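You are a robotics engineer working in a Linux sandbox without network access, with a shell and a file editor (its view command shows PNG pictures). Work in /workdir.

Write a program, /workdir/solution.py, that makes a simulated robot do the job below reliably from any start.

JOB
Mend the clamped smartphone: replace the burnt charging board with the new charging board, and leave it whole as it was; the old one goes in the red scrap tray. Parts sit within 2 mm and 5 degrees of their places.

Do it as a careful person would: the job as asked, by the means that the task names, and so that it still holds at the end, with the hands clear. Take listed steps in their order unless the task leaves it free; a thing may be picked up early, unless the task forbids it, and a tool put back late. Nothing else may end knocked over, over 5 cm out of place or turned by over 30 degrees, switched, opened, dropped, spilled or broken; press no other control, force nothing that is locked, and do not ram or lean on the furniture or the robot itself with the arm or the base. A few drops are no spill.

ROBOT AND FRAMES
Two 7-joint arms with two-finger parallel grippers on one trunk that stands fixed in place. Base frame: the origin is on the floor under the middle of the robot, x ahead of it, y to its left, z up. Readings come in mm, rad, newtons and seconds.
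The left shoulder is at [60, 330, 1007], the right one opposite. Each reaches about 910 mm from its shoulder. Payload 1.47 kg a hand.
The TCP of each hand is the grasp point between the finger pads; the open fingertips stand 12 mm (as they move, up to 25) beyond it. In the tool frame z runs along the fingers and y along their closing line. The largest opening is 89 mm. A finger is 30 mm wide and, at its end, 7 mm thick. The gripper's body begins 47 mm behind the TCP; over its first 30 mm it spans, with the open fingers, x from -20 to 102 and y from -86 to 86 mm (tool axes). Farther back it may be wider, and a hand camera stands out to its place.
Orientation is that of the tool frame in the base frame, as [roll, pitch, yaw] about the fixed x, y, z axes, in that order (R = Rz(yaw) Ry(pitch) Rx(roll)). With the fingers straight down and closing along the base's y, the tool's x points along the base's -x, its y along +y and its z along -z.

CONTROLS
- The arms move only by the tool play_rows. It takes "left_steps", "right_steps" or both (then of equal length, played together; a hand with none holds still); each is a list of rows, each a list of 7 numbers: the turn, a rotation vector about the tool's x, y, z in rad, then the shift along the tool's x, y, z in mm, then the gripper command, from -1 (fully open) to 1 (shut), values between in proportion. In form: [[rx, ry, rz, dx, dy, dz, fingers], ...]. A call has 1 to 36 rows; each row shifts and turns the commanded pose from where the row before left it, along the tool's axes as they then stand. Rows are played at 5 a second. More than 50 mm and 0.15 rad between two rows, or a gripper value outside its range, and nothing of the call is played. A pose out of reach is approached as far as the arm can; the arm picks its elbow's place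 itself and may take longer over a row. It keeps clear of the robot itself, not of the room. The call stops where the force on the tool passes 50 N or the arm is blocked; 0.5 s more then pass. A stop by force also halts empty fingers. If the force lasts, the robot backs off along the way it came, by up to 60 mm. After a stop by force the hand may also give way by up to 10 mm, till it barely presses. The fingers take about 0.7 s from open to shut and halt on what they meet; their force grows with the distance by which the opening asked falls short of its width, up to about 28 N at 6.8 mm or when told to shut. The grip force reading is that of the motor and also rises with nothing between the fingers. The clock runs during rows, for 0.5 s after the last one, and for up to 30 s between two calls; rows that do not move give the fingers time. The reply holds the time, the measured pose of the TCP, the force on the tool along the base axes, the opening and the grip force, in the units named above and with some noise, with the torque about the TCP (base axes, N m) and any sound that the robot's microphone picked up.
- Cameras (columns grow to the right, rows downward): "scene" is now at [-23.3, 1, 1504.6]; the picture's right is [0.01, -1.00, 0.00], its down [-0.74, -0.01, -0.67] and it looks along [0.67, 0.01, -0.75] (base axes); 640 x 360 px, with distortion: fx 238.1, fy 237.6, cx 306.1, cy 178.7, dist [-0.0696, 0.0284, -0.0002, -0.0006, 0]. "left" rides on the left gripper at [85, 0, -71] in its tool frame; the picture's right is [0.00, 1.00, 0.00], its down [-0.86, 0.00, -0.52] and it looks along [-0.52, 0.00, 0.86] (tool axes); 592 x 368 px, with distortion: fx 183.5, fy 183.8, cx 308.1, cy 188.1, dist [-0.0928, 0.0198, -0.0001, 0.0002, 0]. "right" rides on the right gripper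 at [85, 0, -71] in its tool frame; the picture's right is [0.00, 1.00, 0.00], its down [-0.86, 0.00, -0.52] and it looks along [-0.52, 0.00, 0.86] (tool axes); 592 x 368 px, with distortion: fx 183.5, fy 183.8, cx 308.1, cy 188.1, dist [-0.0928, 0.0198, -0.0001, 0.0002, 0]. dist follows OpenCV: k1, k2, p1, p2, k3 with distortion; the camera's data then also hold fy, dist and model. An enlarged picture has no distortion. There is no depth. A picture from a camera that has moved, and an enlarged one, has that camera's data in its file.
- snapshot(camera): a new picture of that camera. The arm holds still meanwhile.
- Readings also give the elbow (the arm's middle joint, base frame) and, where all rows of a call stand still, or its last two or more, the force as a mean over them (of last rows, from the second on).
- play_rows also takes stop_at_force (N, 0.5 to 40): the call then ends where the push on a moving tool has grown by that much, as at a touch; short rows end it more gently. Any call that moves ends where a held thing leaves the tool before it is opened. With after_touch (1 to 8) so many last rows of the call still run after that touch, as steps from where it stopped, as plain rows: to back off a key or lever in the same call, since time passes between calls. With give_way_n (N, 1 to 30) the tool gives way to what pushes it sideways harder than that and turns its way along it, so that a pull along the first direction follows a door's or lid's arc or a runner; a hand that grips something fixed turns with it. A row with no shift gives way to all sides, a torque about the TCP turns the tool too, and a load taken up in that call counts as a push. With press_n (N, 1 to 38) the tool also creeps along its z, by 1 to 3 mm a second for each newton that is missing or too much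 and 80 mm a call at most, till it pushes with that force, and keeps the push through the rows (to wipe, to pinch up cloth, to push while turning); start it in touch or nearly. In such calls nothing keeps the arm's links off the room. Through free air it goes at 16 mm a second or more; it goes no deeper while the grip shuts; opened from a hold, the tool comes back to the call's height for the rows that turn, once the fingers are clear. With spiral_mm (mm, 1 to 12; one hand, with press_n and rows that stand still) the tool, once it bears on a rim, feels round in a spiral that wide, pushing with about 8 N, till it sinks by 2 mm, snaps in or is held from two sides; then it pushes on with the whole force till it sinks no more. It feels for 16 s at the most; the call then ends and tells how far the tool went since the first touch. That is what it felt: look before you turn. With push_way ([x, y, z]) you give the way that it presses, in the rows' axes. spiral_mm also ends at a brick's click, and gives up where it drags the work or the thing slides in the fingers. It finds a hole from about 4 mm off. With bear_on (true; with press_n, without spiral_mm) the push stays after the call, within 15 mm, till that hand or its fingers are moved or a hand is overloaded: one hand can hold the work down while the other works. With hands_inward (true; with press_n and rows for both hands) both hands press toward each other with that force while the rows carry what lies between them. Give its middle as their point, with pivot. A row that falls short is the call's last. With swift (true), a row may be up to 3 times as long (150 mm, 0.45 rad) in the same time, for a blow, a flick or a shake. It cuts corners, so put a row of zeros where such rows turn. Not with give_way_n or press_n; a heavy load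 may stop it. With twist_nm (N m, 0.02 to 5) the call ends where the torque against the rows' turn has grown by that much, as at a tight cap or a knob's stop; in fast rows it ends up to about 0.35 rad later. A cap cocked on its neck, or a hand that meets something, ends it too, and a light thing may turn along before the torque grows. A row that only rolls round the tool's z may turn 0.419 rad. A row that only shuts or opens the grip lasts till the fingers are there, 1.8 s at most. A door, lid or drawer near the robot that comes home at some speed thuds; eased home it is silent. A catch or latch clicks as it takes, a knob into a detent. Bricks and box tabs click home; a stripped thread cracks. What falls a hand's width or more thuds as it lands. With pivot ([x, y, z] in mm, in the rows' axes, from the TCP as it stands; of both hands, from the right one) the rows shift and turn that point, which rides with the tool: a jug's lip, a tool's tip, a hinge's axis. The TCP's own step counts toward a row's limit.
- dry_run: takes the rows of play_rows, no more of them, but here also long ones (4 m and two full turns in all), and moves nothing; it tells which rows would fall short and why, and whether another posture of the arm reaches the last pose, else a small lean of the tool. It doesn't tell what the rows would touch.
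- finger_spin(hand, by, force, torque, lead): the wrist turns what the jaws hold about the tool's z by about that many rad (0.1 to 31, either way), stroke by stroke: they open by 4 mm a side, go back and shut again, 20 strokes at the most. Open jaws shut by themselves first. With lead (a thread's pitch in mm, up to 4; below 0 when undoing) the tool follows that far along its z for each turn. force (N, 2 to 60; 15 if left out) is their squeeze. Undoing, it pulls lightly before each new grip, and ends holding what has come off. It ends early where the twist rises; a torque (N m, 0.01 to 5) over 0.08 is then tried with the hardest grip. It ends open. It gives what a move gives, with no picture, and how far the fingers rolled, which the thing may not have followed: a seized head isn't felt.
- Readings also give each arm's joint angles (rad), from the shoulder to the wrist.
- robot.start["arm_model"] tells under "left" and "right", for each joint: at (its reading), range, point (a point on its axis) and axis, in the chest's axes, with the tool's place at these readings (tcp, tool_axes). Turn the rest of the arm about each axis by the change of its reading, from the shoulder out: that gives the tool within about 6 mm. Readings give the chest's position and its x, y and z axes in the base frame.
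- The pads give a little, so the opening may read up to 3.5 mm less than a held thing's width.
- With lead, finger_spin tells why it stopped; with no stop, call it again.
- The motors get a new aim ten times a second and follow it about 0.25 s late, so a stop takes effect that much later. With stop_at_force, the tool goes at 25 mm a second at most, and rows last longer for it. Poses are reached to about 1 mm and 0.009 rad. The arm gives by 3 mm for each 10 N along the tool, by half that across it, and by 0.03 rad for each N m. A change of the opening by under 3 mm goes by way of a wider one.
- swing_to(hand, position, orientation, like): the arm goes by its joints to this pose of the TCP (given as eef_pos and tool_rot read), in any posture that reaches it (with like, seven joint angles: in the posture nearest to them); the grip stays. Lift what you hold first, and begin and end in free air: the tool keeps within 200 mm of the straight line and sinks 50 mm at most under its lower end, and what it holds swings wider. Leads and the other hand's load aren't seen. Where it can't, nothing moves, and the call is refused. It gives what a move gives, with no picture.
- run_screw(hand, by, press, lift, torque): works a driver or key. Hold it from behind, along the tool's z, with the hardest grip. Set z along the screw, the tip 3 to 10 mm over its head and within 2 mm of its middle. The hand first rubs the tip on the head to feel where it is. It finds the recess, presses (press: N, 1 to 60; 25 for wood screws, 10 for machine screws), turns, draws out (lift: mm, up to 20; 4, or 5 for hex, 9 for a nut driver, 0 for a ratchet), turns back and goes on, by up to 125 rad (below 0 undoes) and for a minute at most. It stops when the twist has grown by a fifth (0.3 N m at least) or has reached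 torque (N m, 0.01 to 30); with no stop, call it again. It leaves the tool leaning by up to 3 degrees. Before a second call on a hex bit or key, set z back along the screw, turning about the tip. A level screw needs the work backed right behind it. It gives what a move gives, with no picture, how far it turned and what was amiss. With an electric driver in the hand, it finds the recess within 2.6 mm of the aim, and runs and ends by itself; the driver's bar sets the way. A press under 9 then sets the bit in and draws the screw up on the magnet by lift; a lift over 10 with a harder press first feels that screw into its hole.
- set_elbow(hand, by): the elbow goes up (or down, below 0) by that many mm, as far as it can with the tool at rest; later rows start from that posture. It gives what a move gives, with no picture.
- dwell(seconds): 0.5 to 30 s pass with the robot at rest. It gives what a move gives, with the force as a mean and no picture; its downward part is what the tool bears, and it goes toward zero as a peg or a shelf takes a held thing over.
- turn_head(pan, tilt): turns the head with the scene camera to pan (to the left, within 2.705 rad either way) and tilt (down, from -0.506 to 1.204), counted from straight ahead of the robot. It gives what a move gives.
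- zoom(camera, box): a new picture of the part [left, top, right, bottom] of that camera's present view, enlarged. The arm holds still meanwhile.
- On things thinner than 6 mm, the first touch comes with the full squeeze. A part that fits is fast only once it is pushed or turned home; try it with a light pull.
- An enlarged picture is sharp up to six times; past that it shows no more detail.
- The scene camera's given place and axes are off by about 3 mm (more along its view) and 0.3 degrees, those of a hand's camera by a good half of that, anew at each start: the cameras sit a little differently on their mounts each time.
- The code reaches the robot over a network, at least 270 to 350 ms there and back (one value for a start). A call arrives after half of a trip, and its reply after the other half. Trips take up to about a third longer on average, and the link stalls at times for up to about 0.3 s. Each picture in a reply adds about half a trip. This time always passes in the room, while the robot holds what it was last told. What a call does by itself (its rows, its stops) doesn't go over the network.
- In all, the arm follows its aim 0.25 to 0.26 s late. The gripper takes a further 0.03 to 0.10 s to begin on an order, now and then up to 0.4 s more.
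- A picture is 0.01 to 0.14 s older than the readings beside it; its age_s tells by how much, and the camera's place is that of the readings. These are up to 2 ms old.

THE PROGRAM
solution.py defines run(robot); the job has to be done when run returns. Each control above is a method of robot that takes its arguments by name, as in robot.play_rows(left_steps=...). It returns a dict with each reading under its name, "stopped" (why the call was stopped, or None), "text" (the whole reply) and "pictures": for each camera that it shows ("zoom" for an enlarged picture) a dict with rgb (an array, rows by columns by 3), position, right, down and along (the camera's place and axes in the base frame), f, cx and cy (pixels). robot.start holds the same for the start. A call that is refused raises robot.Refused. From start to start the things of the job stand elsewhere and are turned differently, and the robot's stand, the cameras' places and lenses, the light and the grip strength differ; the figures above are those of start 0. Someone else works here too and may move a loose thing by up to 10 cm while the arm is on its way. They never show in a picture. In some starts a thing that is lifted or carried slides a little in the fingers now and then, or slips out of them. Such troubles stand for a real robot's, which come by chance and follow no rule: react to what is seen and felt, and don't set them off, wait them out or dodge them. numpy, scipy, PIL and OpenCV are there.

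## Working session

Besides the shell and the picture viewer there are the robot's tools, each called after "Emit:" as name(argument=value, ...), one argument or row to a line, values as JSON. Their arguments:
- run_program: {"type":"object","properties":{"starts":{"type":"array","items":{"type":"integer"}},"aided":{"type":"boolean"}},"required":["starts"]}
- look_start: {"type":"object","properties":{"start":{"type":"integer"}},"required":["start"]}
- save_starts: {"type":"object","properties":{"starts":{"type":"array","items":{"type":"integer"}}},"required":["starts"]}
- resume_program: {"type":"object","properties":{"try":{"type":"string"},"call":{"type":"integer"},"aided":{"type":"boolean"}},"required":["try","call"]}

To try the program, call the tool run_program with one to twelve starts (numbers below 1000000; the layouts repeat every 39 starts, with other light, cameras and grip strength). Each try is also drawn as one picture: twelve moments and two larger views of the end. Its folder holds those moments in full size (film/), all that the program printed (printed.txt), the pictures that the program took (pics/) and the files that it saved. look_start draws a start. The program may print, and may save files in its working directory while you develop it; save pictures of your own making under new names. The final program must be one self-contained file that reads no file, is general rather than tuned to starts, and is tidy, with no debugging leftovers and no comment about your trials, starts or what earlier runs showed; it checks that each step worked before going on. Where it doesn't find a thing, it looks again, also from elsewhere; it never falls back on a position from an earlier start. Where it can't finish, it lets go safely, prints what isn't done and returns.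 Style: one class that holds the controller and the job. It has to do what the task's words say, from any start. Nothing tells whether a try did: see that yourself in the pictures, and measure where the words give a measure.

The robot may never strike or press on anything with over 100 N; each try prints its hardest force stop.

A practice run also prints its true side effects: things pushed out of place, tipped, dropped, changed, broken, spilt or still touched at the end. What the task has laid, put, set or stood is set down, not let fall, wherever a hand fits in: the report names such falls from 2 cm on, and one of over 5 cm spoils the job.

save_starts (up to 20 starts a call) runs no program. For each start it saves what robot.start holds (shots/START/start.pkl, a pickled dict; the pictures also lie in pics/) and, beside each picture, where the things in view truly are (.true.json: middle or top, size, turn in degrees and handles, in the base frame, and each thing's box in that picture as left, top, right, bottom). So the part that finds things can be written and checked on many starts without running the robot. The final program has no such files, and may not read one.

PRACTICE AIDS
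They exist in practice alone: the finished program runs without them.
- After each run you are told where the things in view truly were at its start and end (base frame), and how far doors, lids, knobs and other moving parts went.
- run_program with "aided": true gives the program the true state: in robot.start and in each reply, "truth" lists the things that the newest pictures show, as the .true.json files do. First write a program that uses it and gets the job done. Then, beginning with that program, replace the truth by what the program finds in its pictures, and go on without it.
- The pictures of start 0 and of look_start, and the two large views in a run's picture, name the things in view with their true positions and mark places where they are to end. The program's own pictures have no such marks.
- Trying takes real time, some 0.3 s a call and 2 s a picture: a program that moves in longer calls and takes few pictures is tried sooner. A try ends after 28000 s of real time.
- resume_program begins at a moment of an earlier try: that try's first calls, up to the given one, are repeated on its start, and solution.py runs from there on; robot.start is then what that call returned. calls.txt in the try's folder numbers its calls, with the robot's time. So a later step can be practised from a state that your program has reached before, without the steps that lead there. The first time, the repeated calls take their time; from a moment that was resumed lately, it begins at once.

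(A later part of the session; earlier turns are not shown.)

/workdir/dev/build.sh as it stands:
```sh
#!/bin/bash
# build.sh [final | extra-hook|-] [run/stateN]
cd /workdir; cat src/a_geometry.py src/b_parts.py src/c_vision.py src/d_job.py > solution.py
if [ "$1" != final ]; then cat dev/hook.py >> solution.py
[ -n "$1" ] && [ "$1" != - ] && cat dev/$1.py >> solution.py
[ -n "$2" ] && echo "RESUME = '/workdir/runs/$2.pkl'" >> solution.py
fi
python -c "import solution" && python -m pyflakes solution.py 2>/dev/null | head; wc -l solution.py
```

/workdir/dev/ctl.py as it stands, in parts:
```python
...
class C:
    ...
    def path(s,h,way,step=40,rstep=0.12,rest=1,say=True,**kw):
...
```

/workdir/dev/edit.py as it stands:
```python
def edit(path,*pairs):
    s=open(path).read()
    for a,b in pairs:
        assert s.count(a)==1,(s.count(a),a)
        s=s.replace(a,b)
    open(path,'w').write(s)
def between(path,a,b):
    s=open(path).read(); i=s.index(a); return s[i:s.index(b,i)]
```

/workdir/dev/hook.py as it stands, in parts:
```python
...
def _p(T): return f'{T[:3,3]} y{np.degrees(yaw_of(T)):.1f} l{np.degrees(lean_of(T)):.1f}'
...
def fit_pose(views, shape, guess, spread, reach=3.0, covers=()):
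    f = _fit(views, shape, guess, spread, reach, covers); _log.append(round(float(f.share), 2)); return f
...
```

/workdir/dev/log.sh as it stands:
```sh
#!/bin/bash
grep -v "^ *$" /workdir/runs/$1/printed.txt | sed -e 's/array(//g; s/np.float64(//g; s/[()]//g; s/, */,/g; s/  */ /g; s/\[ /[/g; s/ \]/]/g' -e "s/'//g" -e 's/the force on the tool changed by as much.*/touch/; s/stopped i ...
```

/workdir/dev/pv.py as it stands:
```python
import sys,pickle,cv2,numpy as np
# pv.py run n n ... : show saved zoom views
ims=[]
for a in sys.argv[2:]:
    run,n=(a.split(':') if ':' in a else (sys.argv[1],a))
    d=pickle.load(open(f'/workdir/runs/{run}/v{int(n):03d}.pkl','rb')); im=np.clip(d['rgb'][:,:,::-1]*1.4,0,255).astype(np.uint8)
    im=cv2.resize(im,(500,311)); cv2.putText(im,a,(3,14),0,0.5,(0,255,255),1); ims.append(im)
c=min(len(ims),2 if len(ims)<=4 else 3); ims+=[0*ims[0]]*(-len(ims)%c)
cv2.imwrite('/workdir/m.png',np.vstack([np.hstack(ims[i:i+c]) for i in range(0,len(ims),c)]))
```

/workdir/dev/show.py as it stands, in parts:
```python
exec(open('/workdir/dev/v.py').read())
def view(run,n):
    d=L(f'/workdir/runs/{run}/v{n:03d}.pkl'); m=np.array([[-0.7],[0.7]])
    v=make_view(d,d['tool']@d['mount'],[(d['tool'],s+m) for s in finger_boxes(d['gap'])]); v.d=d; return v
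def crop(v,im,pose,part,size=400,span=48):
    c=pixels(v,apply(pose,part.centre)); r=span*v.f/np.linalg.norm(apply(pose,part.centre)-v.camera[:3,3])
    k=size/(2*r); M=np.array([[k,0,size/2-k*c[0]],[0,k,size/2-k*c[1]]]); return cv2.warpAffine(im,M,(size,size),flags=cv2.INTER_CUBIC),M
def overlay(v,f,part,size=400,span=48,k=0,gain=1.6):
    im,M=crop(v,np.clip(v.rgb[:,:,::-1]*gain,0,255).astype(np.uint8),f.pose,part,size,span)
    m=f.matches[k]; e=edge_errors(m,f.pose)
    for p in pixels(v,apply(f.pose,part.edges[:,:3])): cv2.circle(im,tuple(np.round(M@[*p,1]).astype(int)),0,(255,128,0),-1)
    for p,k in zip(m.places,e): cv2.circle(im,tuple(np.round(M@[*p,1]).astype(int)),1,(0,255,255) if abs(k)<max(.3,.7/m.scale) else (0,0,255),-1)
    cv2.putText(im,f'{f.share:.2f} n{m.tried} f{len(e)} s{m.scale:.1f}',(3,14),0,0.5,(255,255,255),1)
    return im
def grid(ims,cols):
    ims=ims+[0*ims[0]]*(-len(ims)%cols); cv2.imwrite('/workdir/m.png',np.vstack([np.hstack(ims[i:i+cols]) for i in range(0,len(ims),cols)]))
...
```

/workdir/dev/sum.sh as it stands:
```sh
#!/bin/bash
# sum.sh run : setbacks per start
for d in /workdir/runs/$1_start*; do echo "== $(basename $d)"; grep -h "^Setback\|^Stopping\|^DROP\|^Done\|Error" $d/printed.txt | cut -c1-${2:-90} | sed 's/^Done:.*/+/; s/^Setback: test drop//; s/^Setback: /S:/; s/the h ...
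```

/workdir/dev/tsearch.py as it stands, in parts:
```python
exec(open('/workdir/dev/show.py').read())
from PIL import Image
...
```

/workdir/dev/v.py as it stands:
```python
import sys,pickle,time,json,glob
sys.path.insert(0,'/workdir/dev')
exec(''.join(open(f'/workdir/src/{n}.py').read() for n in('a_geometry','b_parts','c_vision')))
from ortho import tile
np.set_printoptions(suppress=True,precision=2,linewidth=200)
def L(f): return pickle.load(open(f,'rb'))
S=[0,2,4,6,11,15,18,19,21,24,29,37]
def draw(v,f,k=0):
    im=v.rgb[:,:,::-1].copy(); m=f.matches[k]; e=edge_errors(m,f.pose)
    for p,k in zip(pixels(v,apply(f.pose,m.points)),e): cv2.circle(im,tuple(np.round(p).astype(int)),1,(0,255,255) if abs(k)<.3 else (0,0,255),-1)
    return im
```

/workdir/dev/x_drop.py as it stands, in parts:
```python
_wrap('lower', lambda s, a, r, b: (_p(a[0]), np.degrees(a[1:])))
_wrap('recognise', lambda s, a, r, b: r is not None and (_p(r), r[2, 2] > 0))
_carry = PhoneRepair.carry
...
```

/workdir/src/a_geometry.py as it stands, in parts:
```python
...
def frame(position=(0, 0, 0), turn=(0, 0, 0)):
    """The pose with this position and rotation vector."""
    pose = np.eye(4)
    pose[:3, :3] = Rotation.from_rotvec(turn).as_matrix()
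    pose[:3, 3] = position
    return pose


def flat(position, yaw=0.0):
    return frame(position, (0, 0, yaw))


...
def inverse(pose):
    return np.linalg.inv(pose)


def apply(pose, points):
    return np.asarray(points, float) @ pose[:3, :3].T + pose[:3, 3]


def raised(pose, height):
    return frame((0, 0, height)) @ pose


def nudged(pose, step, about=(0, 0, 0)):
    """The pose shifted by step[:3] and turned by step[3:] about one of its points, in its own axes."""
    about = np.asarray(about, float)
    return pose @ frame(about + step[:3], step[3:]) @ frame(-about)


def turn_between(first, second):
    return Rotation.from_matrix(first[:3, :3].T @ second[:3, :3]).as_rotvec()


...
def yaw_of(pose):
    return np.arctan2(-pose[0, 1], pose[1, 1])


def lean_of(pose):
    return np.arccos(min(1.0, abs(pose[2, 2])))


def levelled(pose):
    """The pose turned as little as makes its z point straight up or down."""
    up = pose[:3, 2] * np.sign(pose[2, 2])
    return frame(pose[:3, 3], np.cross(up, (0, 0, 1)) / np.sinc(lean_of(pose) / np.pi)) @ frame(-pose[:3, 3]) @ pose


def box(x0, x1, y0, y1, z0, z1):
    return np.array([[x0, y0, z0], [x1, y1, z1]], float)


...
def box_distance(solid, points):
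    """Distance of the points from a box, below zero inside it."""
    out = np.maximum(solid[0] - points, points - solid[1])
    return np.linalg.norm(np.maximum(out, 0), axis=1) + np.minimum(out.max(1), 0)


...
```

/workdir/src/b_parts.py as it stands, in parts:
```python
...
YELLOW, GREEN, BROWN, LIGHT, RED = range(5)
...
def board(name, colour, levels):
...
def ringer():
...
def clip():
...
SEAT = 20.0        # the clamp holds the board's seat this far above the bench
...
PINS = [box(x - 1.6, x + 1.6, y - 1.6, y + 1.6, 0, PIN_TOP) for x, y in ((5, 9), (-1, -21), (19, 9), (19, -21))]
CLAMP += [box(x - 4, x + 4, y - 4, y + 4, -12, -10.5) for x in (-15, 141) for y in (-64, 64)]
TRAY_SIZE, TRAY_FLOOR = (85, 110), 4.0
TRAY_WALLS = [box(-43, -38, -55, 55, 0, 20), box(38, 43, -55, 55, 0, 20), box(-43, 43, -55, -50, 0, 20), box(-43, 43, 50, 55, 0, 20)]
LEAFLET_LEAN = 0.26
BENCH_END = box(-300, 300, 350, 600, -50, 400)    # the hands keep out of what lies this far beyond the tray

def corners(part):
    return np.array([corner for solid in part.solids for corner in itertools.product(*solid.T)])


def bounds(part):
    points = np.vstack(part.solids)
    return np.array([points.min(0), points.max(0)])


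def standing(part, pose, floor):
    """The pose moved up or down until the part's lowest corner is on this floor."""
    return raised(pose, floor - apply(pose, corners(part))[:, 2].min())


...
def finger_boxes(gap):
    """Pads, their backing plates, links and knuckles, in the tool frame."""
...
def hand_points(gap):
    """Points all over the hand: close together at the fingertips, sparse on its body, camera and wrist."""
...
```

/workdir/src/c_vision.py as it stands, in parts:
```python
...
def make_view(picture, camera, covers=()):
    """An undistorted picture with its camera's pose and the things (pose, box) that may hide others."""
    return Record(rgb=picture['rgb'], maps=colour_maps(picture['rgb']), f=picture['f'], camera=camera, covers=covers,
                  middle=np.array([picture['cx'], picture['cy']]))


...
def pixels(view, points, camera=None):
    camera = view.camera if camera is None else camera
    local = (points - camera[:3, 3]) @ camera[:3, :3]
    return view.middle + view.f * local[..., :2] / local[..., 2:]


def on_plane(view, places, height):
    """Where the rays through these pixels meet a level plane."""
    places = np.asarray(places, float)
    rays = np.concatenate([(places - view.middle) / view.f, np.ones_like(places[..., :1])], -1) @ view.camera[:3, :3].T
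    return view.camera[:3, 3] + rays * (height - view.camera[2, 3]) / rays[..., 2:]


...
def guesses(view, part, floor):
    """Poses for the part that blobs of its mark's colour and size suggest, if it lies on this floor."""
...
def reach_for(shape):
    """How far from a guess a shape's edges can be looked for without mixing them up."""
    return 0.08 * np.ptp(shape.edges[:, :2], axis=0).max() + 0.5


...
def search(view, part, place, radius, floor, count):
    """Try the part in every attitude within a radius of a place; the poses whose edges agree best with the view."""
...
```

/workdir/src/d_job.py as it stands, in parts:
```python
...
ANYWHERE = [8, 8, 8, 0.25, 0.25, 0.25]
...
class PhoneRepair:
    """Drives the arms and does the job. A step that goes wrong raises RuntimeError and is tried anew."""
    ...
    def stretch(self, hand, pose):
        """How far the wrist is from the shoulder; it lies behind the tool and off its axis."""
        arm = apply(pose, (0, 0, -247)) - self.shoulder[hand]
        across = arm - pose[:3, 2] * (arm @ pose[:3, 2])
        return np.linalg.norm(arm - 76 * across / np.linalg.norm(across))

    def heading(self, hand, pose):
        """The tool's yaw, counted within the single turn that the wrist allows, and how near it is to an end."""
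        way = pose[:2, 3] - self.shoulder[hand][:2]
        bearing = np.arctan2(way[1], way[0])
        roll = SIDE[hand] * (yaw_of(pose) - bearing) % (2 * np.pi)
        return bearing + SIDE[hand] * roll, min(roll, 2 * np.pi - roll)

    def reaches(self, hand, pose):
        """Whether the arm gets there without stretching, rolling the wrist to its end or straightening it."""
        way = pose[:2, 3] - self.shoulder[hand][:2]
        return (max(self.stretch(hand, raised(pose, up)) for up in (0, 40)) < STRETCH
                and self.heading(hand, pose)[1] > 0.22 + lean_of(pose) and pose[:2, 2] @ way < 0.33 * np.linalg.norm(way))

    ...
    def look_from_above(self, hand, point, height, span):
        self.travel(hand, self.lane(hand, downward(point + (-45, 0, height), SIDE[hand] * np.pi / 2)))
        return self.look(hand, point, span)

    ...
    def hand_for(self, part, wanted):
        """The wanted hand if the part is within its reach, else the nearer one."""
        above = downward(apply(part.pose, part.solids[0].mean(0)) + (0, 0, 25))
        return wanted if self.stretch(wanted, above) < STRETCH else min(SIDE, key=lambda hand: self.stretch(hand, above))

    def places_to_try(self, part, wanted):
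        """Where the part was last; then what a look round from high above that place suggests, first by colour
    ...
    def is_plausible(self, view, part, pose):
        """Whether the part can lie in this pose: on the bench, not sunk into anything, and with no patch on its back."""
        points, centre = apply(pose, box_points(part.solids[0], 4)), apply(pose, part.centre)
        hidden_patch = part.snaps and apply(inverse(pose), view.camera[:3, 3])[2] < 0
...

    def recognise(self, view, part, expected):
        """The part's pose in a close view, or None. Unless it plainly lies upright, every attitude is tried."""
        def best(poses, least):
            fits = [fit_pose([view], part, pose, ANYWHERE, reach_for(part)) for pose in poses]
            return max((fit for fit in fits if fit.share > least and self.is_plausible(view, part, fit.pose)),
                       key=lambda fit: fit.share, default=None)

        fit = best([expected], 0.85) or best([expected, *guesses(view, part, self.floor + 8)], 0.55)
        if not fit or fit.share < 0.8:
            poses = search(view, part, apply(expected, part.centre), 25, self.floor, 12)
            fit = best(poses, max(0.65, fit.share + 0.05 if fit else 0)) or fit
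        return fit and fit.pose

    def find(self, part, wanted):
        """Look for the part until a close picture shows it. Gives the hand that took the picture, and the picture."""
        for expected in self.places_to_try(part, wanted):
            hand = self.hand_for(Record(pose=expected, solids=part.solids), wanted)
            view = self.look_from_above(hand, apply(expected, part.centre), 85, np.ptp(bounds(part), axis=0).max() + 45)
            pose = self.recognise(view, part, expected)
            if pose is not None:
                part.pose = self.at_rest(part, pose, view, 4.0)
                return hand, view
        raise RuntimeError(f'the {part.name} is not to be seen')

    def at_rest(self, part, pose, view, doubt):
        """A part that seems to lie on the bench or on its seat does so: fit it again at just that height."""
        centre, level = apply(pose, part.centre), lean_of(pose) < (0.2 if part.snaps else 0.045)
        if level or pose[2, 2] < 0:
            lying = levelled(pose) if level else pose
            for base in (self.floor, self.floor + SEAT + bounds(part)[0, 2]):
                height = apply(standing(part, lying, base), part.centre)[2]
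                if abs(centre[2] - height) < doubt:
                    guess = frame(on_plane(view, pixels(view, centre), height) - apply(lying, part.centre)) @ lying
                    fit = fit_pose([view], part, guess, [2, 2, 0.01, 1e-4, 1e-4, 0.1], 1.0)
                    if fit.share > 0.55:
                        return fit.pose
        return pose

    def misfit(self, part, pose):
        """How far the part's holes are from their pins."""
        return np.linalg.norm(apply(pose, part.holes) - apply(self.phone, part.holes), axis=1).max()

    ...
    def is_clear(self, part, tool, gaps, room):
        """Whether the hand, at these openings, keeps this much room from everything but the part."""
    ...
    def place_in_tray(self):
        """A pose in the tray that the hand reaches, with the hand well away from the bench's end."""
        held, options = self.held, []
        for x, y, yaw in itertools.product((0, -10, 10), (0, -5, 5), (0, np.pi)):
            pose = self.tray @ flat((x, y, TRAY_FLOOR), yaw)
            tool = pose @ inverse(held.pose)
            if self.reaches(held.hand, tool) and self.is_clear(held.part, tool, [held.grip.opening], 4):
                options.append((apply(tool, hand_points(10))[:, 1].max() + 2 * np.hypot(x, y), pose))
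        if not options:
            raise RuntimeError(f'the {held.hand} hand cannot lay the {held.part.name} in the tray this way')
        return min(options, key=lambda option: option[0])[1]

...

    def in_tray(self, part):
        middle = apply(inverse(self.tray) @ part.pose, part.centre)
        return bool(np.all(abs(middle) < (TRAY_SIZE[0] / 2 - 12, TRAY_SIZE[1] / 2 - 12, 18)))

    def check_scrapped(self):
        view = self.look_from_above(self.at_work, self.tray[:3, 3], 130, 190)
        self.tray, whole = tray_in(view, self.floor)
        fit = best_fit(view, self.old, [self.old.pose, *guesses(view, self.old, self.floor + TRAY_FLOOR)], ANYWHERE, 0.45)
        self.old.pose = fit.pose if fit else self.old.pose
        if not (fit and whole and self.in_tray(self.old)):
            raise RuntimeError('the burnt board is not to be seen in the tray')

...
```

```bash
cd /workdir && dev/sum.sh 022; dev/log.sh 022_start14 170 | sed -n '/Done: take the flex/,/Done: put the burnt/p' | grep -v "at_rest\|ease" | tail -14; ls runs/022_start14/v*.pkl | tr '\n' ' ' | sed 's/runs.022_start14.//g'
```

```text
== 022_start14
+ + DROP burnt board lean 7 + DROP new board lean 2 + S:the flex clip is not properly between the fingers + DROP ringer lean 44 + 
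== 022_start16
+ + DROP burnt board lean 3 DROP burnt board lean 28 DROP burnt board lean 1 DROP burnt board lean 17 + + + + 
== 022_start17
DROP ringer lean 50 DROP ringer lean 33 + DROP flex clip lean 35 + + + + DROP ringer lean 33 + 
== 022_start18
+ DROP flex clip lean 10 DROP flex clip lean 16 DROP flex clip lean 6 + S:the left hand cannot lay the burnt board in the tray this way DROP burnt board lean 4 S:there is no room to grip the burnt board S:the burnt board is no longer where it was S:the fingers met something beside the burnt board S:the left hand cannot lay the burnt board in the tray this way S:the left hand cannot lay the burnt board in the tray this way S:the left hand cannot lay the burnt board in the tray this way S:the left hand cannot lay the burnt board in the tray this way S:the left hand cannot lay the burnt board in the tray this way S:the left hand cannot lay the burnt board in the tray this way S:the left hand cannot lay the burnt board in the tray this way S:the left hand cannot lay the burnt board in the tray this way S:the left hand cannot lay the burnt board in the tray this way S:the left hand cannot lay the burnt board in the tray this way Stopping: no success with the burnt board. Not done: put the burnt board in the scrap tray 
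Done: take the flex clip out
#106 t205.9 recognise [619.41 -111.16 762.01] y-0.1 l0.9,np.True_ [0.85,0.85,0.48,0.85]
#106 t205.9 find burnt board,left,[620.08 -110.23 760.12] y0.1 l0.0,[619.8 ,-110.23,763.12],[619.0,-110.0,763.0],-90.0,0 [0.85,0.85,0.48,0.85,0.84]
#106 t205.9 plan_grip True,1,0,54,[-2. ,27.75,4.5],[618.01 -82.49 787.46] y-179.9 l0.0,618 
#119 t231.5 pick 8.1,off,[-0.01,0. ,0.04],[0.691,0.984,-0.094,1.052,0.089,1.098,0.607] [0.84,0.89]
DROP burnt board lean 7
Setback: test drop
 let go at [61.42 236.05 21.3] y0.3 l5.8 F [0.4,0.2,0.6] gap 2.4 snap False
#128 t248.7 recognise [678.67 121.34 756.97] y-1.9 l24.0,np.False_ [0.45,0.5,0.78,0.78,0.58,0.52,0.53,0.58]
#128 t248.7 find burnt board,left,[678.23 120.46 758.59] y-2.1 l24.0,[678.56,119.24,755.86],[678.0,126.0,757.0],-90.0,19 [0.5,0.78,0.78,0.58,0.52,0.53,0.58,0.74]
#130 t254.5 check_scrapped [671.46 162.05 740.11] y179.9 l0.0,[679.19 122.18 755.84] y-2.4 l24.1,[678.0,126.0,757.0],-90.0,19 [0.84,0.72,0.35]
Done: put the burnt board in the scrap tray
v019.pkl v021.pkl v023.pkl v025.pkl v027.pkl v029.pkl v031.pkl v033.pkl v039.pkl v041.pkl v043.pkl v045.pkl v047.pkl v049.pkl v051.pkl v053.pkl v055.pkl v058.pkl v079.pkl v082.pkl v106.pkl v109.pkl v128.pkl v130.pkl v135.pkl v139.pkl v154.pkl v156.pkl v158.pkl v162.pkl v177.pkl v181.pkl v198.pkl v209.pkl v211.pkl v215.pkl v224.pkl v226.pkl v228.pkl v231.pkl v250.pkl v267.pkl v269.pkl v273.pkl v296.pkl v298.pkl v309.pkl v316.pkl 
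```

```bash
cd /workdir && cat > dev/st.py <<'E'
import sys,pickle,time,glob,re
sys.path.insert(0,'/workdir/dev')
exec(''.join(open(f'/workdir/src/{n}.py').read() for n in('a_geometry','b_parts','c_vision','d_job')))
np.set_printoptions(suppress=True,precision=2,linewidth=200)
def P(T): return f'{T[:3,3]} y{np.degrees(yaw_of(T)):.1f} t{np.degrees(np.arccos(np.clip(T[2,2],-1,1))):.1f}'
def job(run,n):
    ns=sorted(int(re.findall(r'state(\d+)',f)[0]) for f in glob.glob(f'/workdir/runs/{run}/state*.pkl'))
    k=max(x for x in ns if x<=n)
    st,name,goal,_=pickle.load(open(f'/workdir/runs/{run}/state{k}.pkl','rb'))
    j=PhoneRepair.__new__(PhoneRepair); j.__dict__.update(st); j.part=[p for p in j.parts if p.name==name][0]; j.goal=goal
    fresh={p.name:p for p in (ringer(),clip(),board('burnt board', BROWN, (0.1, 0.14, 0.18, 0.24)),board('new board', GREEN, (0.05, 0.1)))}
    for p in j.parts: p.__dict__.update({k:v for k,v in vars(fresh[p.name]).items() if k!='pose'})
    return j
def view(run,n):
    d=pickle.load(open(f'/workdir/runs/{run}/v{n:03d}.pkl','rb')); m=np.array([[-0.7],[0.7]])
    v=make_view(d,d['tool']@d['mount'],[(d['tool'],s+m) for s in finger_boxes(d['gap'])]+[(d['phone'],p) for p in PINS]); v.d=d; return v
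src=open('/workdir/dev/show.py').read(); exec(src[src.index('def crop'):])
E
python - <<'E'
exec(open('/workdir/dev/st.py').read())
j=job('022_start18',420); h=j.held; print(P(j.tray),P(j.phone),j.bench.back,h and P(inverse(h.pose)))
for yaw in (0,np.pi):
    pose=j.tray@flat((-10,0,TRAY_FLOOR),yaw); tool=pose@inverse(h.pose)
    pts=apply(tool,hand_points(13))
    print(P(tool),j.stretch('left',tool),j.stretch('left',raised(tool,40)),j.heading('left',tool),j.reaches('left',tool),j.is_clear(h.part,tool,[13],4),box_distance(BENCH_END,apply(inverse(j.phone),pts)).min(),[box_distance(s,apply(inverse(j.phone@p),pts)).min() for p,s in j.bench.things])
E
dev/log.sh 022_start18 170 | sed -n '/Done: take the flex/,$p' | grep -v "at_rest\|ease" | head -34;  python dev/pv.py 022_start14 128 130 228 231
```

```text
[714.65 256.95 740.  ] y0.4 t0.0 [669.87 -10.07 760.13] y-0.1 t0.0 175.0 [-2.31 27.75 27.17] y-180.0 t179.9
[702.15 284.62 771.17] y-179.6 t179.9 568.3042518915213 570.4921833458382 (np.float64(3.148442301230546), np.float64(3.0642116799521077)) True False -3.2886188838405133 [np.float64(52.56286816833813), np.float64(380.6036832462769)]
[707.15 229.15 771.17] y0.4 t179.9 579.014996220272 581.1522043874215 (np.float64(0.006849647640752715), np.float64(0.1613939905954271)) False False 52.172952629494205 [np.float64(106.597742854378), np.float64(325.7254944448189)]
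Done: take the flex clip out
#164 t312.7 recognise [669.19 -11.25 761.9] y-0.3 l1.4,np.True_ [0.84,0.84,0.84,0.49]
#164 t312.7 find burnt board,left,[669.77 -10.41 760.13] y0.1 l0.0,[669.49,-10.41,763.13],[669.0,-10.0,763.0],-90.0,0 [0.84,0.84,0.84,0.49,0.83]
#164 t312.7 plan_grip True,1,0,54,[-2. ,27.75,4.5],[667.7 17.33 787.47] y-179.9 l0.0,608 
#181 t344.2 pick 8.0,off,[0.02,0. ,-0.13],[0.583,0.955,-0.182,1.121,0.166,1.075,0.401] [0.84,0.88]
Setback: the left hand cannot lay the burnt board in the tray this way
DROP burnt board lean 4
#186 lower raised [] [539.4 -15.8 817.8] y-179.6 l3.5,2.8
Setback: test drop
 let go at [-126.55 -33.65 30.42] y0.5 l3.6 F [-0.1,0.5,-0.4] gap 2.8 snap False
#191 t362.0 recognise [537.57 -76.54 774.44] y13.0 l82.1,np.True_ [0.59,0.7,0.57,0.69,0.56,0.5,0.58,0.68]
#191 t362.0 find burnt board,left,[537.57 -76.54 774.44] y13.0 l82.1,[540.52,-76.45,775.05],[584.0,-35.0,746.0],-133.0,13 [0.59,0.7,0.57,0.69,0.56,0.5,0.58,0.68]
#191 t362.0 plan_grip None 
#191 pick raised [] [497.5 -45. 878.1] y90.0 l0.3,12.7
Setback: there is no room to grip the burnt board
#193 t370.3 recognise [535.82 -84.89 774.87] y4.1 l83.1,np.True_ [0.63,0.68,0.73,0.68,0.53,0.48,0.62,0.62]
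#193 t370.3 find burnt board,left,[535.82 -84.89 774.87] y4.1 l83.1,[538.77,-84.83,775.5],[584.0,-35.0,746.0],-133.0,13 [0.63,0.68,0.73,0.68,0.53,0.48,0.62,0.62]
#193 t370.3 plan_grip False,1,-0.2,27,[-8.3 ,27.75,3.5],[542.05 -64.99 812.05] y-175.9 l15.6,571 
#195 pick raised [0.03] [543. -68.1 830.8] y-176.0 l15.5,12.7
Setback: the burnt board is no longer where it was
#197 t391.7 recognise False [0.62,0.54,0.6,0.59,0.6,0.63,0.49,0.41]
#201 t403.1 recognise [584.93 -35.01 740.51] y-43.5 l12.5,np.True_ [0.83,0.83,0.08,0.32]
#201 t403.1 find burnt board,left,[584.93 -35.01 740.51] y-43.5 l12.5,[584.23,-34.41,743.38],[584.0,-35.0,746.0],-133.0,13 [0.39,0.68,0.19,0.25,0.83,0.83,0.08,0.32]
#201 t403.1 plan_grip False,1,-3.8,54,[-0.65,27.75,4.25],[602.35 -13.87 768.11] y136.5 l12.5,515 
#212 t434.4 pick 8.0,off,[-0.14,0. ,0.29],[0.618,0.682,-0.065,1.721,0.161,0.52,-0.318] [0.83]
 #216 t446.6 [row 4 left hand: touch
 let go at [-74.51 2.79 -19.94] y90.0 l0.3 F [0.0,-0.4,0.4] gap 8.0 snap False
#218 t450.2 lower [595.88 -5.98 740.13] y89.9 l0.0,[0.] 
#221 t458.2 recognise [595.99 -5.47 737.12] y89.1 l1.6,np.True_ [0.95]
#221 t458.2 find burnt board,left,[594.94 -7.39 740.13] y89.7 l0.0,[594.94,-7.66,743.13],[595.0,-8.0,743.0],0.0,0 [0.95,0.62]
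#221 t458.2 plan_grip True,1,0,54,[-2. ,27.75,4.5],[567.18 -9.23 767.47] y89.7 l0.0,534 
#224 t461.9 plan_grip False,1,-3.6,36,[-2. ,27.75,5.],[567.77 -8.61 766.07] y-90.7 l1.7,528 
#228 t480.8 plan_grip True,1,0,54,[-2. ,27.75,4.5],[567.46 -9.61 767.47] y90.0 l0.0,535 
 #238 t502.5 [row 3 left hand: touch
```

View /workdir/m.png

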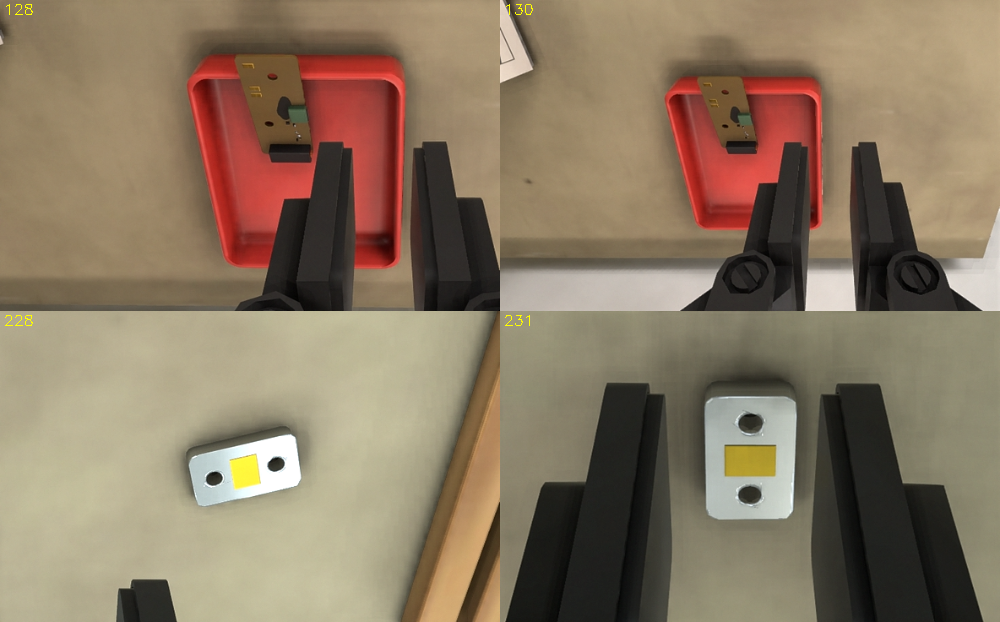

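```bash
cd /workdir && dev/log.sh 022_start14 170 | sed -n '/Done: fit the new/,/Done: refit the flex/p' | head -24; python - <<'E'
exec(open('/workdir/dev/st.py').read())
j=job('022_start14',128); v=view('022_start14',128); part=j.old; ims=[]
gs=list(guesses(v,part,748))
for g in gs:
    f=fit_pose([v],part,g,ANYWHERE,reach_for(part)); print(P(g),'->',P(f.pose),f.share)
t=flat((678,126,757))@frame(turn=(-np.radians(19),0,0))@frame((0,0,-3))
f=fit_pose([v],part,t,ANYWHERE,3); print(P(f.pose),f.share); ims.append(overlay(v,f,part,400,45,gain=1.2))
ps=search(v,part,np.array([678,130,780.]),25,740,12)
for p in ps:
    f=fit_pose([v],part,p,ANYWHERE,reach_for(part)); print(P(p),'->',P(f.pose),round(f.share,2))
ims.append(crop(v,cv2.cvtColor(np.clip(v.maps[BROWN]*600,0,255).astype(np.uint8),cv2.COLOR_GRAY2BGR),t,part,400,45)[0])
v=view('022_start18',221); j=job('022_start18',221); t=flat((595,-8,740),np.pi/2)
f=fit_pose([v],part,t,ANYWHERE,3); print(P(f.pose),f.share); ims.append(overlay(v,f,part,400,45,gain=1.2))
grid(ims,3)
E
```

```text
Done: fit the new board
#211 t437.0 recognise [543.35 -220.58 737.12] y0.4 l1.5,np.True_ [1.0]
#211 t437.0 at_rest [543.35 -220.58 737.12] y0.4 l1.5,->,[542.66 -219.73 739.11] y-0.1 l0.0 [1.0]
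#211 t437.0 find flex clip,right,[542.66 -219.73 739.11] y-0.1 l0.0,[554.68,-210.75,742.46],[555.0,-211.0,742.0],-90.0,0 [1.0,1.0]
#211 t437.0 plan_grip True,1,0,35,[16.98,9. ,4.37],[564.09 -210.77 766.94] y179.9 l4.3,424 
#215 t445.4 at_rest [542.85 -219.78 738.44] y-0.2 l1.1,->,[543.34 -219.85 739.11] y-0.1 l0.0 [0.92]
#216 t448.9 ease False,miss,[-0.37,0.5 ,-1.05] 
#217 t450.8 ease False,miss,[0.62,-0.23,-0.41] 
#218 pick raised [0.93,0.92] [565.5 -211. 766.6] y180.0 l4.1,8.4
Setback: the flex clip is not properly between the fingers
 let go at [-76.6 -110.12 -20.78] y-0.0 l0.3 F [0.1,-0.3,0.0] gap 8.4 snap False
#224 t463.7 recognise False [0.0,0.0,0.0,0.0,0.0,0.0,0.0,0.0]
#228 t471.7 recognise [581.02 -312.87 737.96] y15.4 l0.9,np.True_ [1.0]
#228 t471.7 at_rest [581.02 -312.87 737.96] y15.4 l0.9,->,[580.6 -312.38 739.11] y14.9 l0.0 [1.0]
#228 t471.7 find flex clip,right,[580.6 -312.38 739.11] y14.9 l0.0,[589.88,-300.59,742.46],[590.0,-301.0,742.0],-75.0,0 [1.0,0.18,0.3,0.34,0.3,0.34,1.0,1.0]
#228 t471.7 plan_grip True,1,0,35,[16.98,9. ,4.37],[598.96 -298.16 766.94] y-165.1 l4.3,446 
#231 t478.2 at_rest [580.82 -312.51 738.53] y15.1 l0.6,->,[581.36 -312.37 739.11] y15.3 l0.0 [1.0]
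#232 t481.4 ease False,miss,[-0.26,-0.1 ,0.26] 
#245 t502.3 ease False,miss,[-0.36,-0.08,-0.44] 
#247 t506.1 pick 14.1,off,[0.37,0. ,0.44],[0.442,0.515,-0.4,2.018,0.375,0.6,-0.478] [1.0,1.0]
#250 t511.0 look_in_hand moved,[-0.7 ,-0.02,-0.],[0.03,-0.13,0.33],[631.02,-99.51,777.04],[631.0,-99.0,777.0],-90.0,1 [0.84]
#263 t532.5 ease False,miss,[-0.17,-0.6 ,-0.75,-0.17,-0.59,-0.69] 
 #264 t534.8 [heard: snap,row 7 right hand: touch
 let go at [-0.06 -0.16 0.26] y0.0 l0.3 F [1.7,1.4,-2.3] gap 14.1 snap True
[680.87 126.8  748.  ] y0.7 t0.0 -> [678.22 122.19 757.31] y0.2 t17.8 0.6298342541436464
[680.87 126.8  748.  ] y-179.3 t0.0 -> [675.55 111.62 769.65] y-173.8 t11.4 0.384180790960452
[678.35 123.21 756.54] y-0.1 t18.7 0.7833333333333333
[677.73 119.49 758.51] y-0.0 t158.0 -> [678.68 121.35 756.95] y-1.9 t156.0 0.84
[677.31 120.46 758.51] y-180.0 t158.0 -> [678.68 121.33 756.97] y178.1 t156.0 0.82
[674.18 109.87 774.51] y-0.0 t158.0 -> [678.62 121.2  757.19] y-1.9 t155.9 0.82
[674.05 128.37 767.8 ] y170.0 t135.0 -> [675.98 130.95 764.14] y171.4 t135.3 0.43
[673.85 109.87 774.51] y-180.0 t158.0 -> [678.61 121.13 757.29] y178.1 t155.9 0.82
[674.43 129.38 767.8 ] y-10.0 t135.0 -> [676.77 136.55 758.89] y-7.5 t138.1 0.43
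[678.27 126.94 752.95] y-0.0 t22.0 -> [678.36 123.25 756.49] y-0.1 t18.7 0.78
[674.73 113.82 768.95] y-0.0 t22.0 -> [678.28 123.01 756.83] y-0.1 t18.8 0.79
[669.31 118.76 783.8 ] y-20.0 t135.0 -> [673.73 129.31 766.98] y-16.1 t132.4 0.51
[675.53 130.71 763.56] y170.0 t45.0 -> [674.51 122.86 774.49] y170.2 t48.0 0.6
[675.07 112.05 768.95] y180.0 t22.0 -> [678.35 119.82 757.86] y178.3 t24.4 0.53
[669.82 119.41 783.8 ] y160.0 t135.0 -> [676.02 134.95 759.09] y164.2 t132.7 0.5
[595.97  -5.52 737.19] y89.1 t1.6 0.9438775510204082
```

View /workdir/m.png

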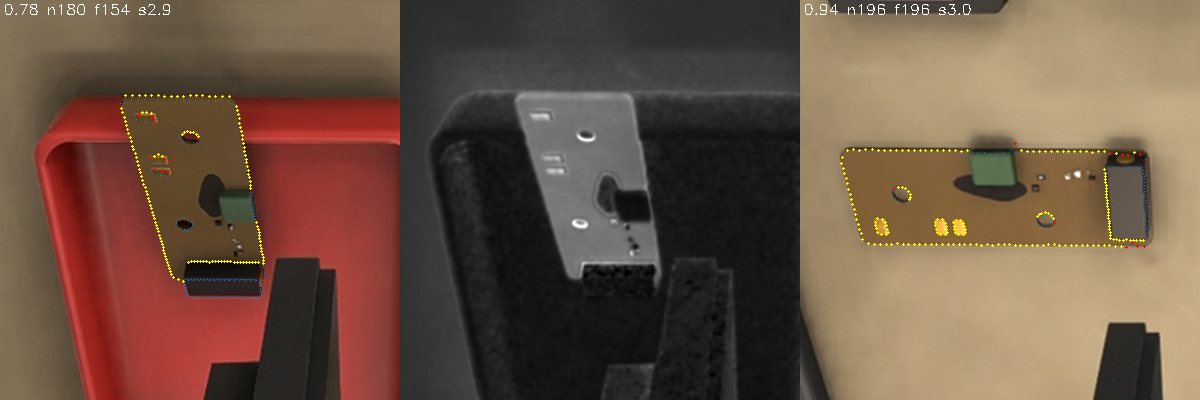

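```bash
cd /workdir && python - <<'E'
exec(open('dev/edit.py').read())
D='src/d_job.py'; B='src/b_parts.py'
edit(B,("BENCH_END = box(-300, 300, 350,","BENCH_END = box(-300, 300, 372,"))
edit(D,
(between(D,"    def recognise(","    def misfit("),
'''    def recognise(self, view, part, expected):
        """The best fit of the part in a close view. Unless it is plainly upright, every attitude is tried;
        as its back and its sides show few marks, they have to fit better."""
        def stages():
            yield [expected]
            yield guesses(view, part, self.floor + 8)
            yield search(view, part, apply(expected, part.centre), 25, self.floor, 12)

        best = Record(share=0.0)
        for poses in stages():
            for fit in (fit_pose([view], part, pose, ANYWHERE, reach_for(part)) for pose in poses):
                fit.share -= 0.15 * (fit.pose[2, 2] < 0.5)
                if fit.share > best.share and self.is_plausible(view, part, fit.pose):
                    best = fit
            if best.share > 0.8:
                break
        return best

    def find(self, part, wanted):
        """Look for the part until a close picture shows it. Gives the hand that took the picture, and the picture."""
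        sightings = []
        for expected in self.places_to_try(part, wanted):
            hand = self.hand_for(Record(pose=expected, solids=part.solids), wanted)
            view = self.look_from_above(hand, apply(expected, part.centre), 85, np.ptp(bounds(part), axis=0).max() + 45)
            sightings.append((self.recognise(view, part, expected), hand, view))
            if sightings[-1][0].share > 0.68:
                break
        fit, hand, view = max(sightings, key=lambda each: each[0].share, default=(None, None, None))
        if not fit or fit.share < 0.5:
            raise RuntimeError(f'the {part.name} is not to be seen')
        poses = [fit.pose]
        if part is self.clip:    # it looks the same either way round, so take it to have turned the least
            poses.append(nudged(fit.pose, [0, 0, 0, 0, 0, np.pi], part.centre))
            poses.sort(key=lambda pose: np.linalg.norm(turn_between(part.pose, pose)))
        part.pose = self.at_rest(part, poses[0], view, 4.0)
        return hand, view

    def at_rest(self, part, pose, view, doubt):
        """A part that seems to lie on the bench, or within doubt of its seat's height, does so:
        fit it again at just that height."""
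        centre, level = apply(pose, part.centre), lean_of(pose) < (0.2 if part.snaps else 0.045)
        if level or pose[2, 2] < 0:
            lying = levelled(pose) if level else pose
            for base, limit in ((self.floor, 4.0), (self.floor + SEAT + bounds(part)[0, 2], doubt)):
                height = apply(standing(part, lying, base), part.centre)[2]
                if abs(centre[2] - height) < limit:
                    guess = frame(on_plane(view, pixels(view, centre), height) - apply(lying, part.centre)) @ lying
                    fit = fit_pose([view], part, guess, [2, 2, 0.01, 1e-4, 1e-4, 0.1], 1.0)
                    if fit.share > 0.5:
                        return fit.pose
        return pose

'''),
(between(D,"    def in_tray(","    def check_scrapped("),
'''    def in_tray(self, part):
        """Whether the whole part is within the tray's walls and below its rim."""
        return bool(np.all(abs(apply(inverse(self.tray) @ part.pose, corners(part))) < (*TRAY_WALLS[1][0, :1] + 2, TRAY_WALLS[3][0, 1] + 2, 19)))

'''),
("itertools.product((0, -10, 10), (0, -5, 5), (0, np.pi))","itertools.product((0, -10, 10), (0, -5, 5, -9, 9), (0, np.pi))"),
)
edit(D,("< (*TRAY_WALLS[1][0, :1] + 2, TRAY_WALLS[3][0, 1] + 2, 19)))","< TRAY_ROOM))"))
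edit(B,("TRAY_SIZE, TRAY_FLOOR = (85, 110), 4.0","TRAY_SIZE, TRAY_ROOM, TRAY_FLOOR = (85, 110), (40, 52, 19), 4.0"))
edit('dev/x_drop.py',("r is not None and (_p(r), r[2, 2] > 0)","r.share and (round(r.share, 2), _p(r.pose), r.pose[2, 2] > 0)"))
E
dev/build.sh x_drop
```

```text
1407 solution.py
```

Emit:
run_program(
  starts=[18,20,21,22],
  aided=true,
)

```text
start 18: the program ran to its end; ended at 568 s after 180 calls; force stops 0; side effects: none; picture: runs/023_start18/film.png
truly, at the start (base frame, mm): new charging board middle [635.0, 122.0, 743.0], turned 78.0 degrees; steel flex clip middle [682.0, -1.0, 764.0], turned -90.0 degrees; black ringer module middle [679.0, -29.0, 764.0], turned -90.0 degrees; burnt charging board middle [670.0, -10.0, 763.0], turned -90.0 degrees; scrap top [720.0, 260.0, 744.0], turned -90.0 degrees; board rest middle [700.0, -200.0, 744.0], turned -90.0 degrees
truly, at the end (base frame, mm): new charging board middle [635.0, 122.0, 743.0], turned 78.0 degrees; black ringer module middle [605.0, -111.0, 742.0], turned 90.0 degrees; burnt charging board middle [621.0, 30.0, 742.0], turned -97.0 degrees; scrap top [720.0, 260.0, 744.0], turned -90.0 degrees; battery drawer middle [739.0, 542.0, 1017.0], slid to -0.0 (shut 0.0, open 115.0); sim tray drawer middle [739.0, 542.0, 955.0], slid to 0.0 (shut 0.0, open 115.0); lens drawer middle [739.0, 542.0, 893.0], slid to 0.0 (shut 0.0, open 115.0); white lead middle [660.0, -546.0, 742.0]; sub board drawer middle [739.0, 642.0, 1017.0], slid to 0.0 (shut 0.0, open 115.0)
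truly, parts that move: battery drawer slides from 0 (shut) to 115 (open) mm: -0 at the start, -0 to -0 on the way, -0 at the end; sim tray drawer slides from 0 (shut) to 115 (open) mm: 0 at the start, 0 to 0 on the way, 0 at the end; lens drawer slides from 0 (shut) to 115 (open) mm: 0 at the start, 0 to 0 on the way, 0 at the end; sub board drawer slides from 0 (shut) to 115 (open) mm: 0 at the start, 0 to 0 on the way, 0 at the end
urnt board in the scrap tray, fit the new board, refit the flex clip, refit the ringer.

start 20: the program ran to its end; ended at 560 s after 275 calls; force stops 0; side effects: none; picture: runs/023_start20/film.png
truly, at the start (base frame, mm): new charging board middle [718.0, -295.0, 743.0], turned -19.0 degrees; steel flex clip middle [632.0, -51.0, 764.0], turned -90.0 degrees; black ringer module middle [629.0, -79.0, 764.0], turned -90.0 degrees; burnt charging board middle [620.0, -60.0, 763.0], turned -90.0 degrees; scrap top [670.0, 210.0, 744.0], turned -90.0 degrees; red scrap tray middle [670.0, 210.0, 750.0], turned -90.0 degrees; board rest middle [650.0, -250.0, 744.0], turned -90.0 degrees; battery drawer middle [689.0, 492.0, 1017.0], slid to -0.0 (shut 0.0, open 115.0)
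truly, at the end (base frame, mm): new charging board middle [620.0, -61.0, 763.0], turned -90.0 degrees; steel flex clip middle [632.0, -51.0, 764.0], turned 90.0 degrees; black ringer module middle [629.0, -79.0, 764.0], turned -90.0 degrees; burnt charging board middle [659.0, 212.0, 747.0], turned 75.0 degrees; scrap top [670.0, 210.0, 744.0], turned -90.0 degrees; battery drawer middle [689.0, 492.0, 1017.0], slid to -0.0 (shut 0.0, open 115.0); sim tray drawer middle [689.0, 492.0, 955.0], slid to 0.0 (shut 0.0, open 115.0); lens drawer middle [689.0, 492.0, 893.0], slid to 0.0 (shut 0.0, open 115.0); motor drawer middle [689.0, 592.0, 955.0], slid to -0.0 (shut 0.0, open 115.0); shield drawer middle [689.0, 592.0, 893.0], slid to -0.0 (shut 0.0, open 115.0); board rest middle [650.0, -250.0, 744.0], turned -90.0 degrees; white lead middle [610.0, -596.0, 742.0]
truly, parts that move: battery drawer slides from 0 (shut) to 115 (open) mm: -0 at the start, -0 to -0 on the way, -0 at the end; sim tray drawer slides from 0 (shut) to 115 (open) mm: 0 at the start, 0 to 0 on the way, 0 at the end; lens drawer slides from 0 (shut) to 115 (open) mm: 0 at the start, 0 to 0 on the way, 0 at the end; motor drawer slides from 0 (shut) to 115 (open) mm: -0 at the start, -0 to -0 on the way, -0 at the end; shield drawer slides from 0 (shut) to 115 (open) mm: -0 at the start, -0 to -0 on the way, -0 at the end
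273 t550.3 check_seated ([629.0, -79.0, 764.0], -90.0, 0) [0.95]
Done: refit the ringer

start 21: the program ran to its end; ended at 690 s after 333 calls; force stops 0; side effects: none; picture: runs/023_start21/film.png
truly, at the start (base frame, mm): new charging board middle [725.0, -187.0, 743.0], turned -160.0 degrees; steel flex clip middle [632.0, -51.0, 764.0], turned -90.0 degrees; black ringer module middle [629.0, -79.0, 764.0], turned -90.0 degrees; burnt charging board middle [620.0, -60.0, 763.0], turned -90.0 degrees; scrap top [670.0, 210.0, 744.0], turned -90.0 degrees; board rest middle [650.0, -250.0, 744.0], turned -90.0 degrees; red scrap tray middle [670.0, 210.0, 750.0], turned -90.0 degrees; battery drawer middle [689.0, 492.0, 1017.0], slid to -0.0 (shut 0.0, open 115.0); sim tray drawer middle [689.0, 492.0, 955.0], slid to 0.0 (shut 0.0, open 115.0); lens drawer middle [689.0, 492.0, 893.0], slid to 0.0 (shut 0.0, open 115.0)
truly, at the end (base frame, mm): new charging board middle [620.0, -61.0, 763.0], turned -89.0 degrees; steel flex clip middle [632.0, -51.0, 764.0], turned 90.0 degrees; black ringer module middle [629.0, -79.0, 764.0], turned -90.0 degrees; burnt charging board middle [669.0, 220.0, 747.0], turned 98.0 degrees; scrap top [670.0, 210.0, 744.0], turned -90.0 degrees; battery drawer middle [689.0, 492.0, 1017.0], slid to -0.0 (shut 0.0, open 115.0); sim tray drawer middle [689.0, 492.0, 955.0], slid to 0.0 (shut 0.0, open 115.0); lens drawer middle [689.0, 492.0, 893.0], slid to 0.0 (shut 0.0, open 115.0); sub board drawer middle [689.0, 592.0, 1017.0], slid to 0.0 (shut 0.0, open 115.0); motor drawer middle [689.0, 592.0, 955.0], slid to -0.0 (shut 0.0, open 115.0); shield drawer middle [689.0, 592.0, 893.0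], slid to -0.0 (shut 0.0, open 115.0); board rest middle [650.0, -250.0, 744.0], turned -90.0 degrees; white lead middle [610.0, -596.0, 742.0]
truly, parts that move: battery drawer slides from 0 (shut) to 115 (open) mm: -0 at the start, -0 to -0 on the way, -0 at the end; sim tray drawer slides from 0 (shut) to 115 (open) mm: 0 at the start, 0 to 0 on the way, 0 at the end; lens drawer slides from 0 (shut) to 115 (open) mm: 0 at the start, 0 to 0 on the way, 0 at the end; sub board drawer slides from 0 (shut) to 115 (open) mm: 0 at the start, 0 to 0 on the way, 0 at the end; motor drawer slides from 0 (shut) to 115 (open) mm: -0 at the start, -0 to -0 on the way, -0 at the end; shield drawer slides from 0 (shut) to 115 (open) mm: -0 at the start, -0 to -0 on the way, -0 at the end
331 t684.1 check_seated ([629.0, -79.0, 764.0], -90.0, 0) [0.94]
Done: refit the ringer

start 22: the program ran to its end; ended at 663 s after 331 calls; force stops 0; side effects: none; picture: runs/023_start22/film.png
truly, at the start (base frame, mm): new charging board middle [587.0, -297.0, 743.0], turned 117.0 degrees; steel flex clip middle [632.0, -151.0, 764.0], turned -90.0 degrees; black ringer module middle [629.0, -179.0, 764.0], turned -90.0 degrees; burnt charging board middle [620.0, -160.0, 763.0], turned -90.0 degrees; scrap top [670.0, 110.0, 744.0], turned -90.0 degrees; red scrap tray middle [670.0, 110.0, 750.0], turned -90.0 degrees; battery drawer middle [689.0, 392.0, 1017.0], slid to -0.0 (shut 0.0, open 115.0); sim tray drawer middle [689.0, 392.0, 955.0], slid to 0.0 (shut 0.0, open 115.0); lens drawer middle [689.0, 392.0, 893.0], slid to 0.0 (shut 0.0, open 115.0); board rest middle [650.0, -350.0, 744.0], turned -90.0 degrees; motor drawer middle [689.0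, 492.0, 955.0], slid to -0.0 (shut 0.0, open 115.0); shield drawer middle [689.0, 492.0, 893.0], slid to -0.0 (shut 0.0, open 115.0)
truly, at the end (base frame, mm): new charging board middle [620.0, -159.0, 763.0], turned -90.0 degrees; steel flex clip middle [632.0, -151.0, 764.0], turned -90.0 degrees; black ringer module middle [629.0, -179.0, 764.0], turned -90.0 degrees; burnt charging board middle [669.0, 110.0, 747.0], turned 90.0 degrees; scrap top [670.0, 110.0, 744.0], turned -90.0 degrees; phone battery middle [670.0, 393.0, 1007.0], turned 2.0 degrees; battery drawer middle [689.0, 392.0, 1017.0], slid to -0.0 (shut 0.0, open 115.0); sim tray drawer middle [689.0, 392.0, 955.0], slid to 0.0 (shut 0.0, open 115.0); sub board drawer middle [689.0, 492.0, 1017.0], slid to 0.0 (shut 0.0, open 115.0); motor drawer middle [689.0, 492.0, 955.0], slid to -0.0 (shut 0.0, open 115.0); lens drawer middle [689.0, 392.0, 893.0], slid to 0.0 (shut 0.0, open 115.0); shield drawer middle [689.0, 492.0, 893.0], slid to -0.0 (shut 0.0, open 115.0); top spares cabinet drawer middle [580.0, 550.0, 744.0], slid to 0.0 (shut 0.0, open 445.0); board rest middle [650.0, -350.0, 744.0], turned -90.0 degrees
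truly, parts that move: battery drawer slides from 0 (shut) to 115 (open) mm: -0 at the start, -0 to -0 on the way, -0 at the end; sim tray drawer slides from 0 (shut) to 115 (open) mm: 0 at the start, 0 to 0 on the way, 0 at the end; lens drawer slides from 0 (shut) to 115 (open) mm: 0 at the start, 0 to 0 on the way, 0 at the end; motor drawer slides from 0 (shut) to 115 (open) mm: -0 at the start, -0 to -0 on the way, -0 at the end; shield drawer slides from 0 (shut) to 115 (open) mm: -0 at the start, -0 to -0 on the way, -0 at the end; top spares cabinet drawer slides from 0 (shut) to 445 (open) mm: 0 at the start, 0 to 0 on the way, 0 at the end; sub board drawer slides from 0 (shut) to 115 (open) mm: 0 at the start, 0 to 0 on the way, 0 at the end
29 t654.0 check_seated ([629.0, -179.0, 764.0], -90.0, 0) [0.95]
Done: refit the ringer
```

```bash
cd /workdir && dev/sum.sh 023
```

```text
== 023_start18
DROP ringer lean 19 + + DROP burnt board lean 6 S:there is no room to grip the burnt board S:there is no room to grip the burnt board S:there is no room to grip the burnt board S:there is no room to grip the burnt board S:there is no room to grip the burnt board S:there is no room to grip the burnt board S:there is no room to grip the burnt board S:there is no room to grip the burnt board S:there is no room to grip the burnt board S:there is no room to grip the burnt board S:there is no room to grip the burnt board S:there is no room to grip the burnt board S:there is no room to grip the burnt board S:there is no room to grip the burnt board S:there is no room to grip the burnt board Stopping: no success with the burnt board. Not done: put the burnt board in the scrap tray 
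== 023_start20
+ DROP flex clip lean 13 + DROP burnt board lean 0 + DROP new board lean 7 DROP new board lean 24 + + + 
== 023_start21
DROP ringer lean 26 DROP ringer lean 43 + DROP flex clip lean 14 + DROP burnt board lean 0 + + S:stopped in row 5 (right hand): the held thing left + + 
== 023_start22
DROP ringer lean 4 DROP ringer lean 42 + DROP flex clip lean 21 DROP flex clip lean 27 + + + + + 
```

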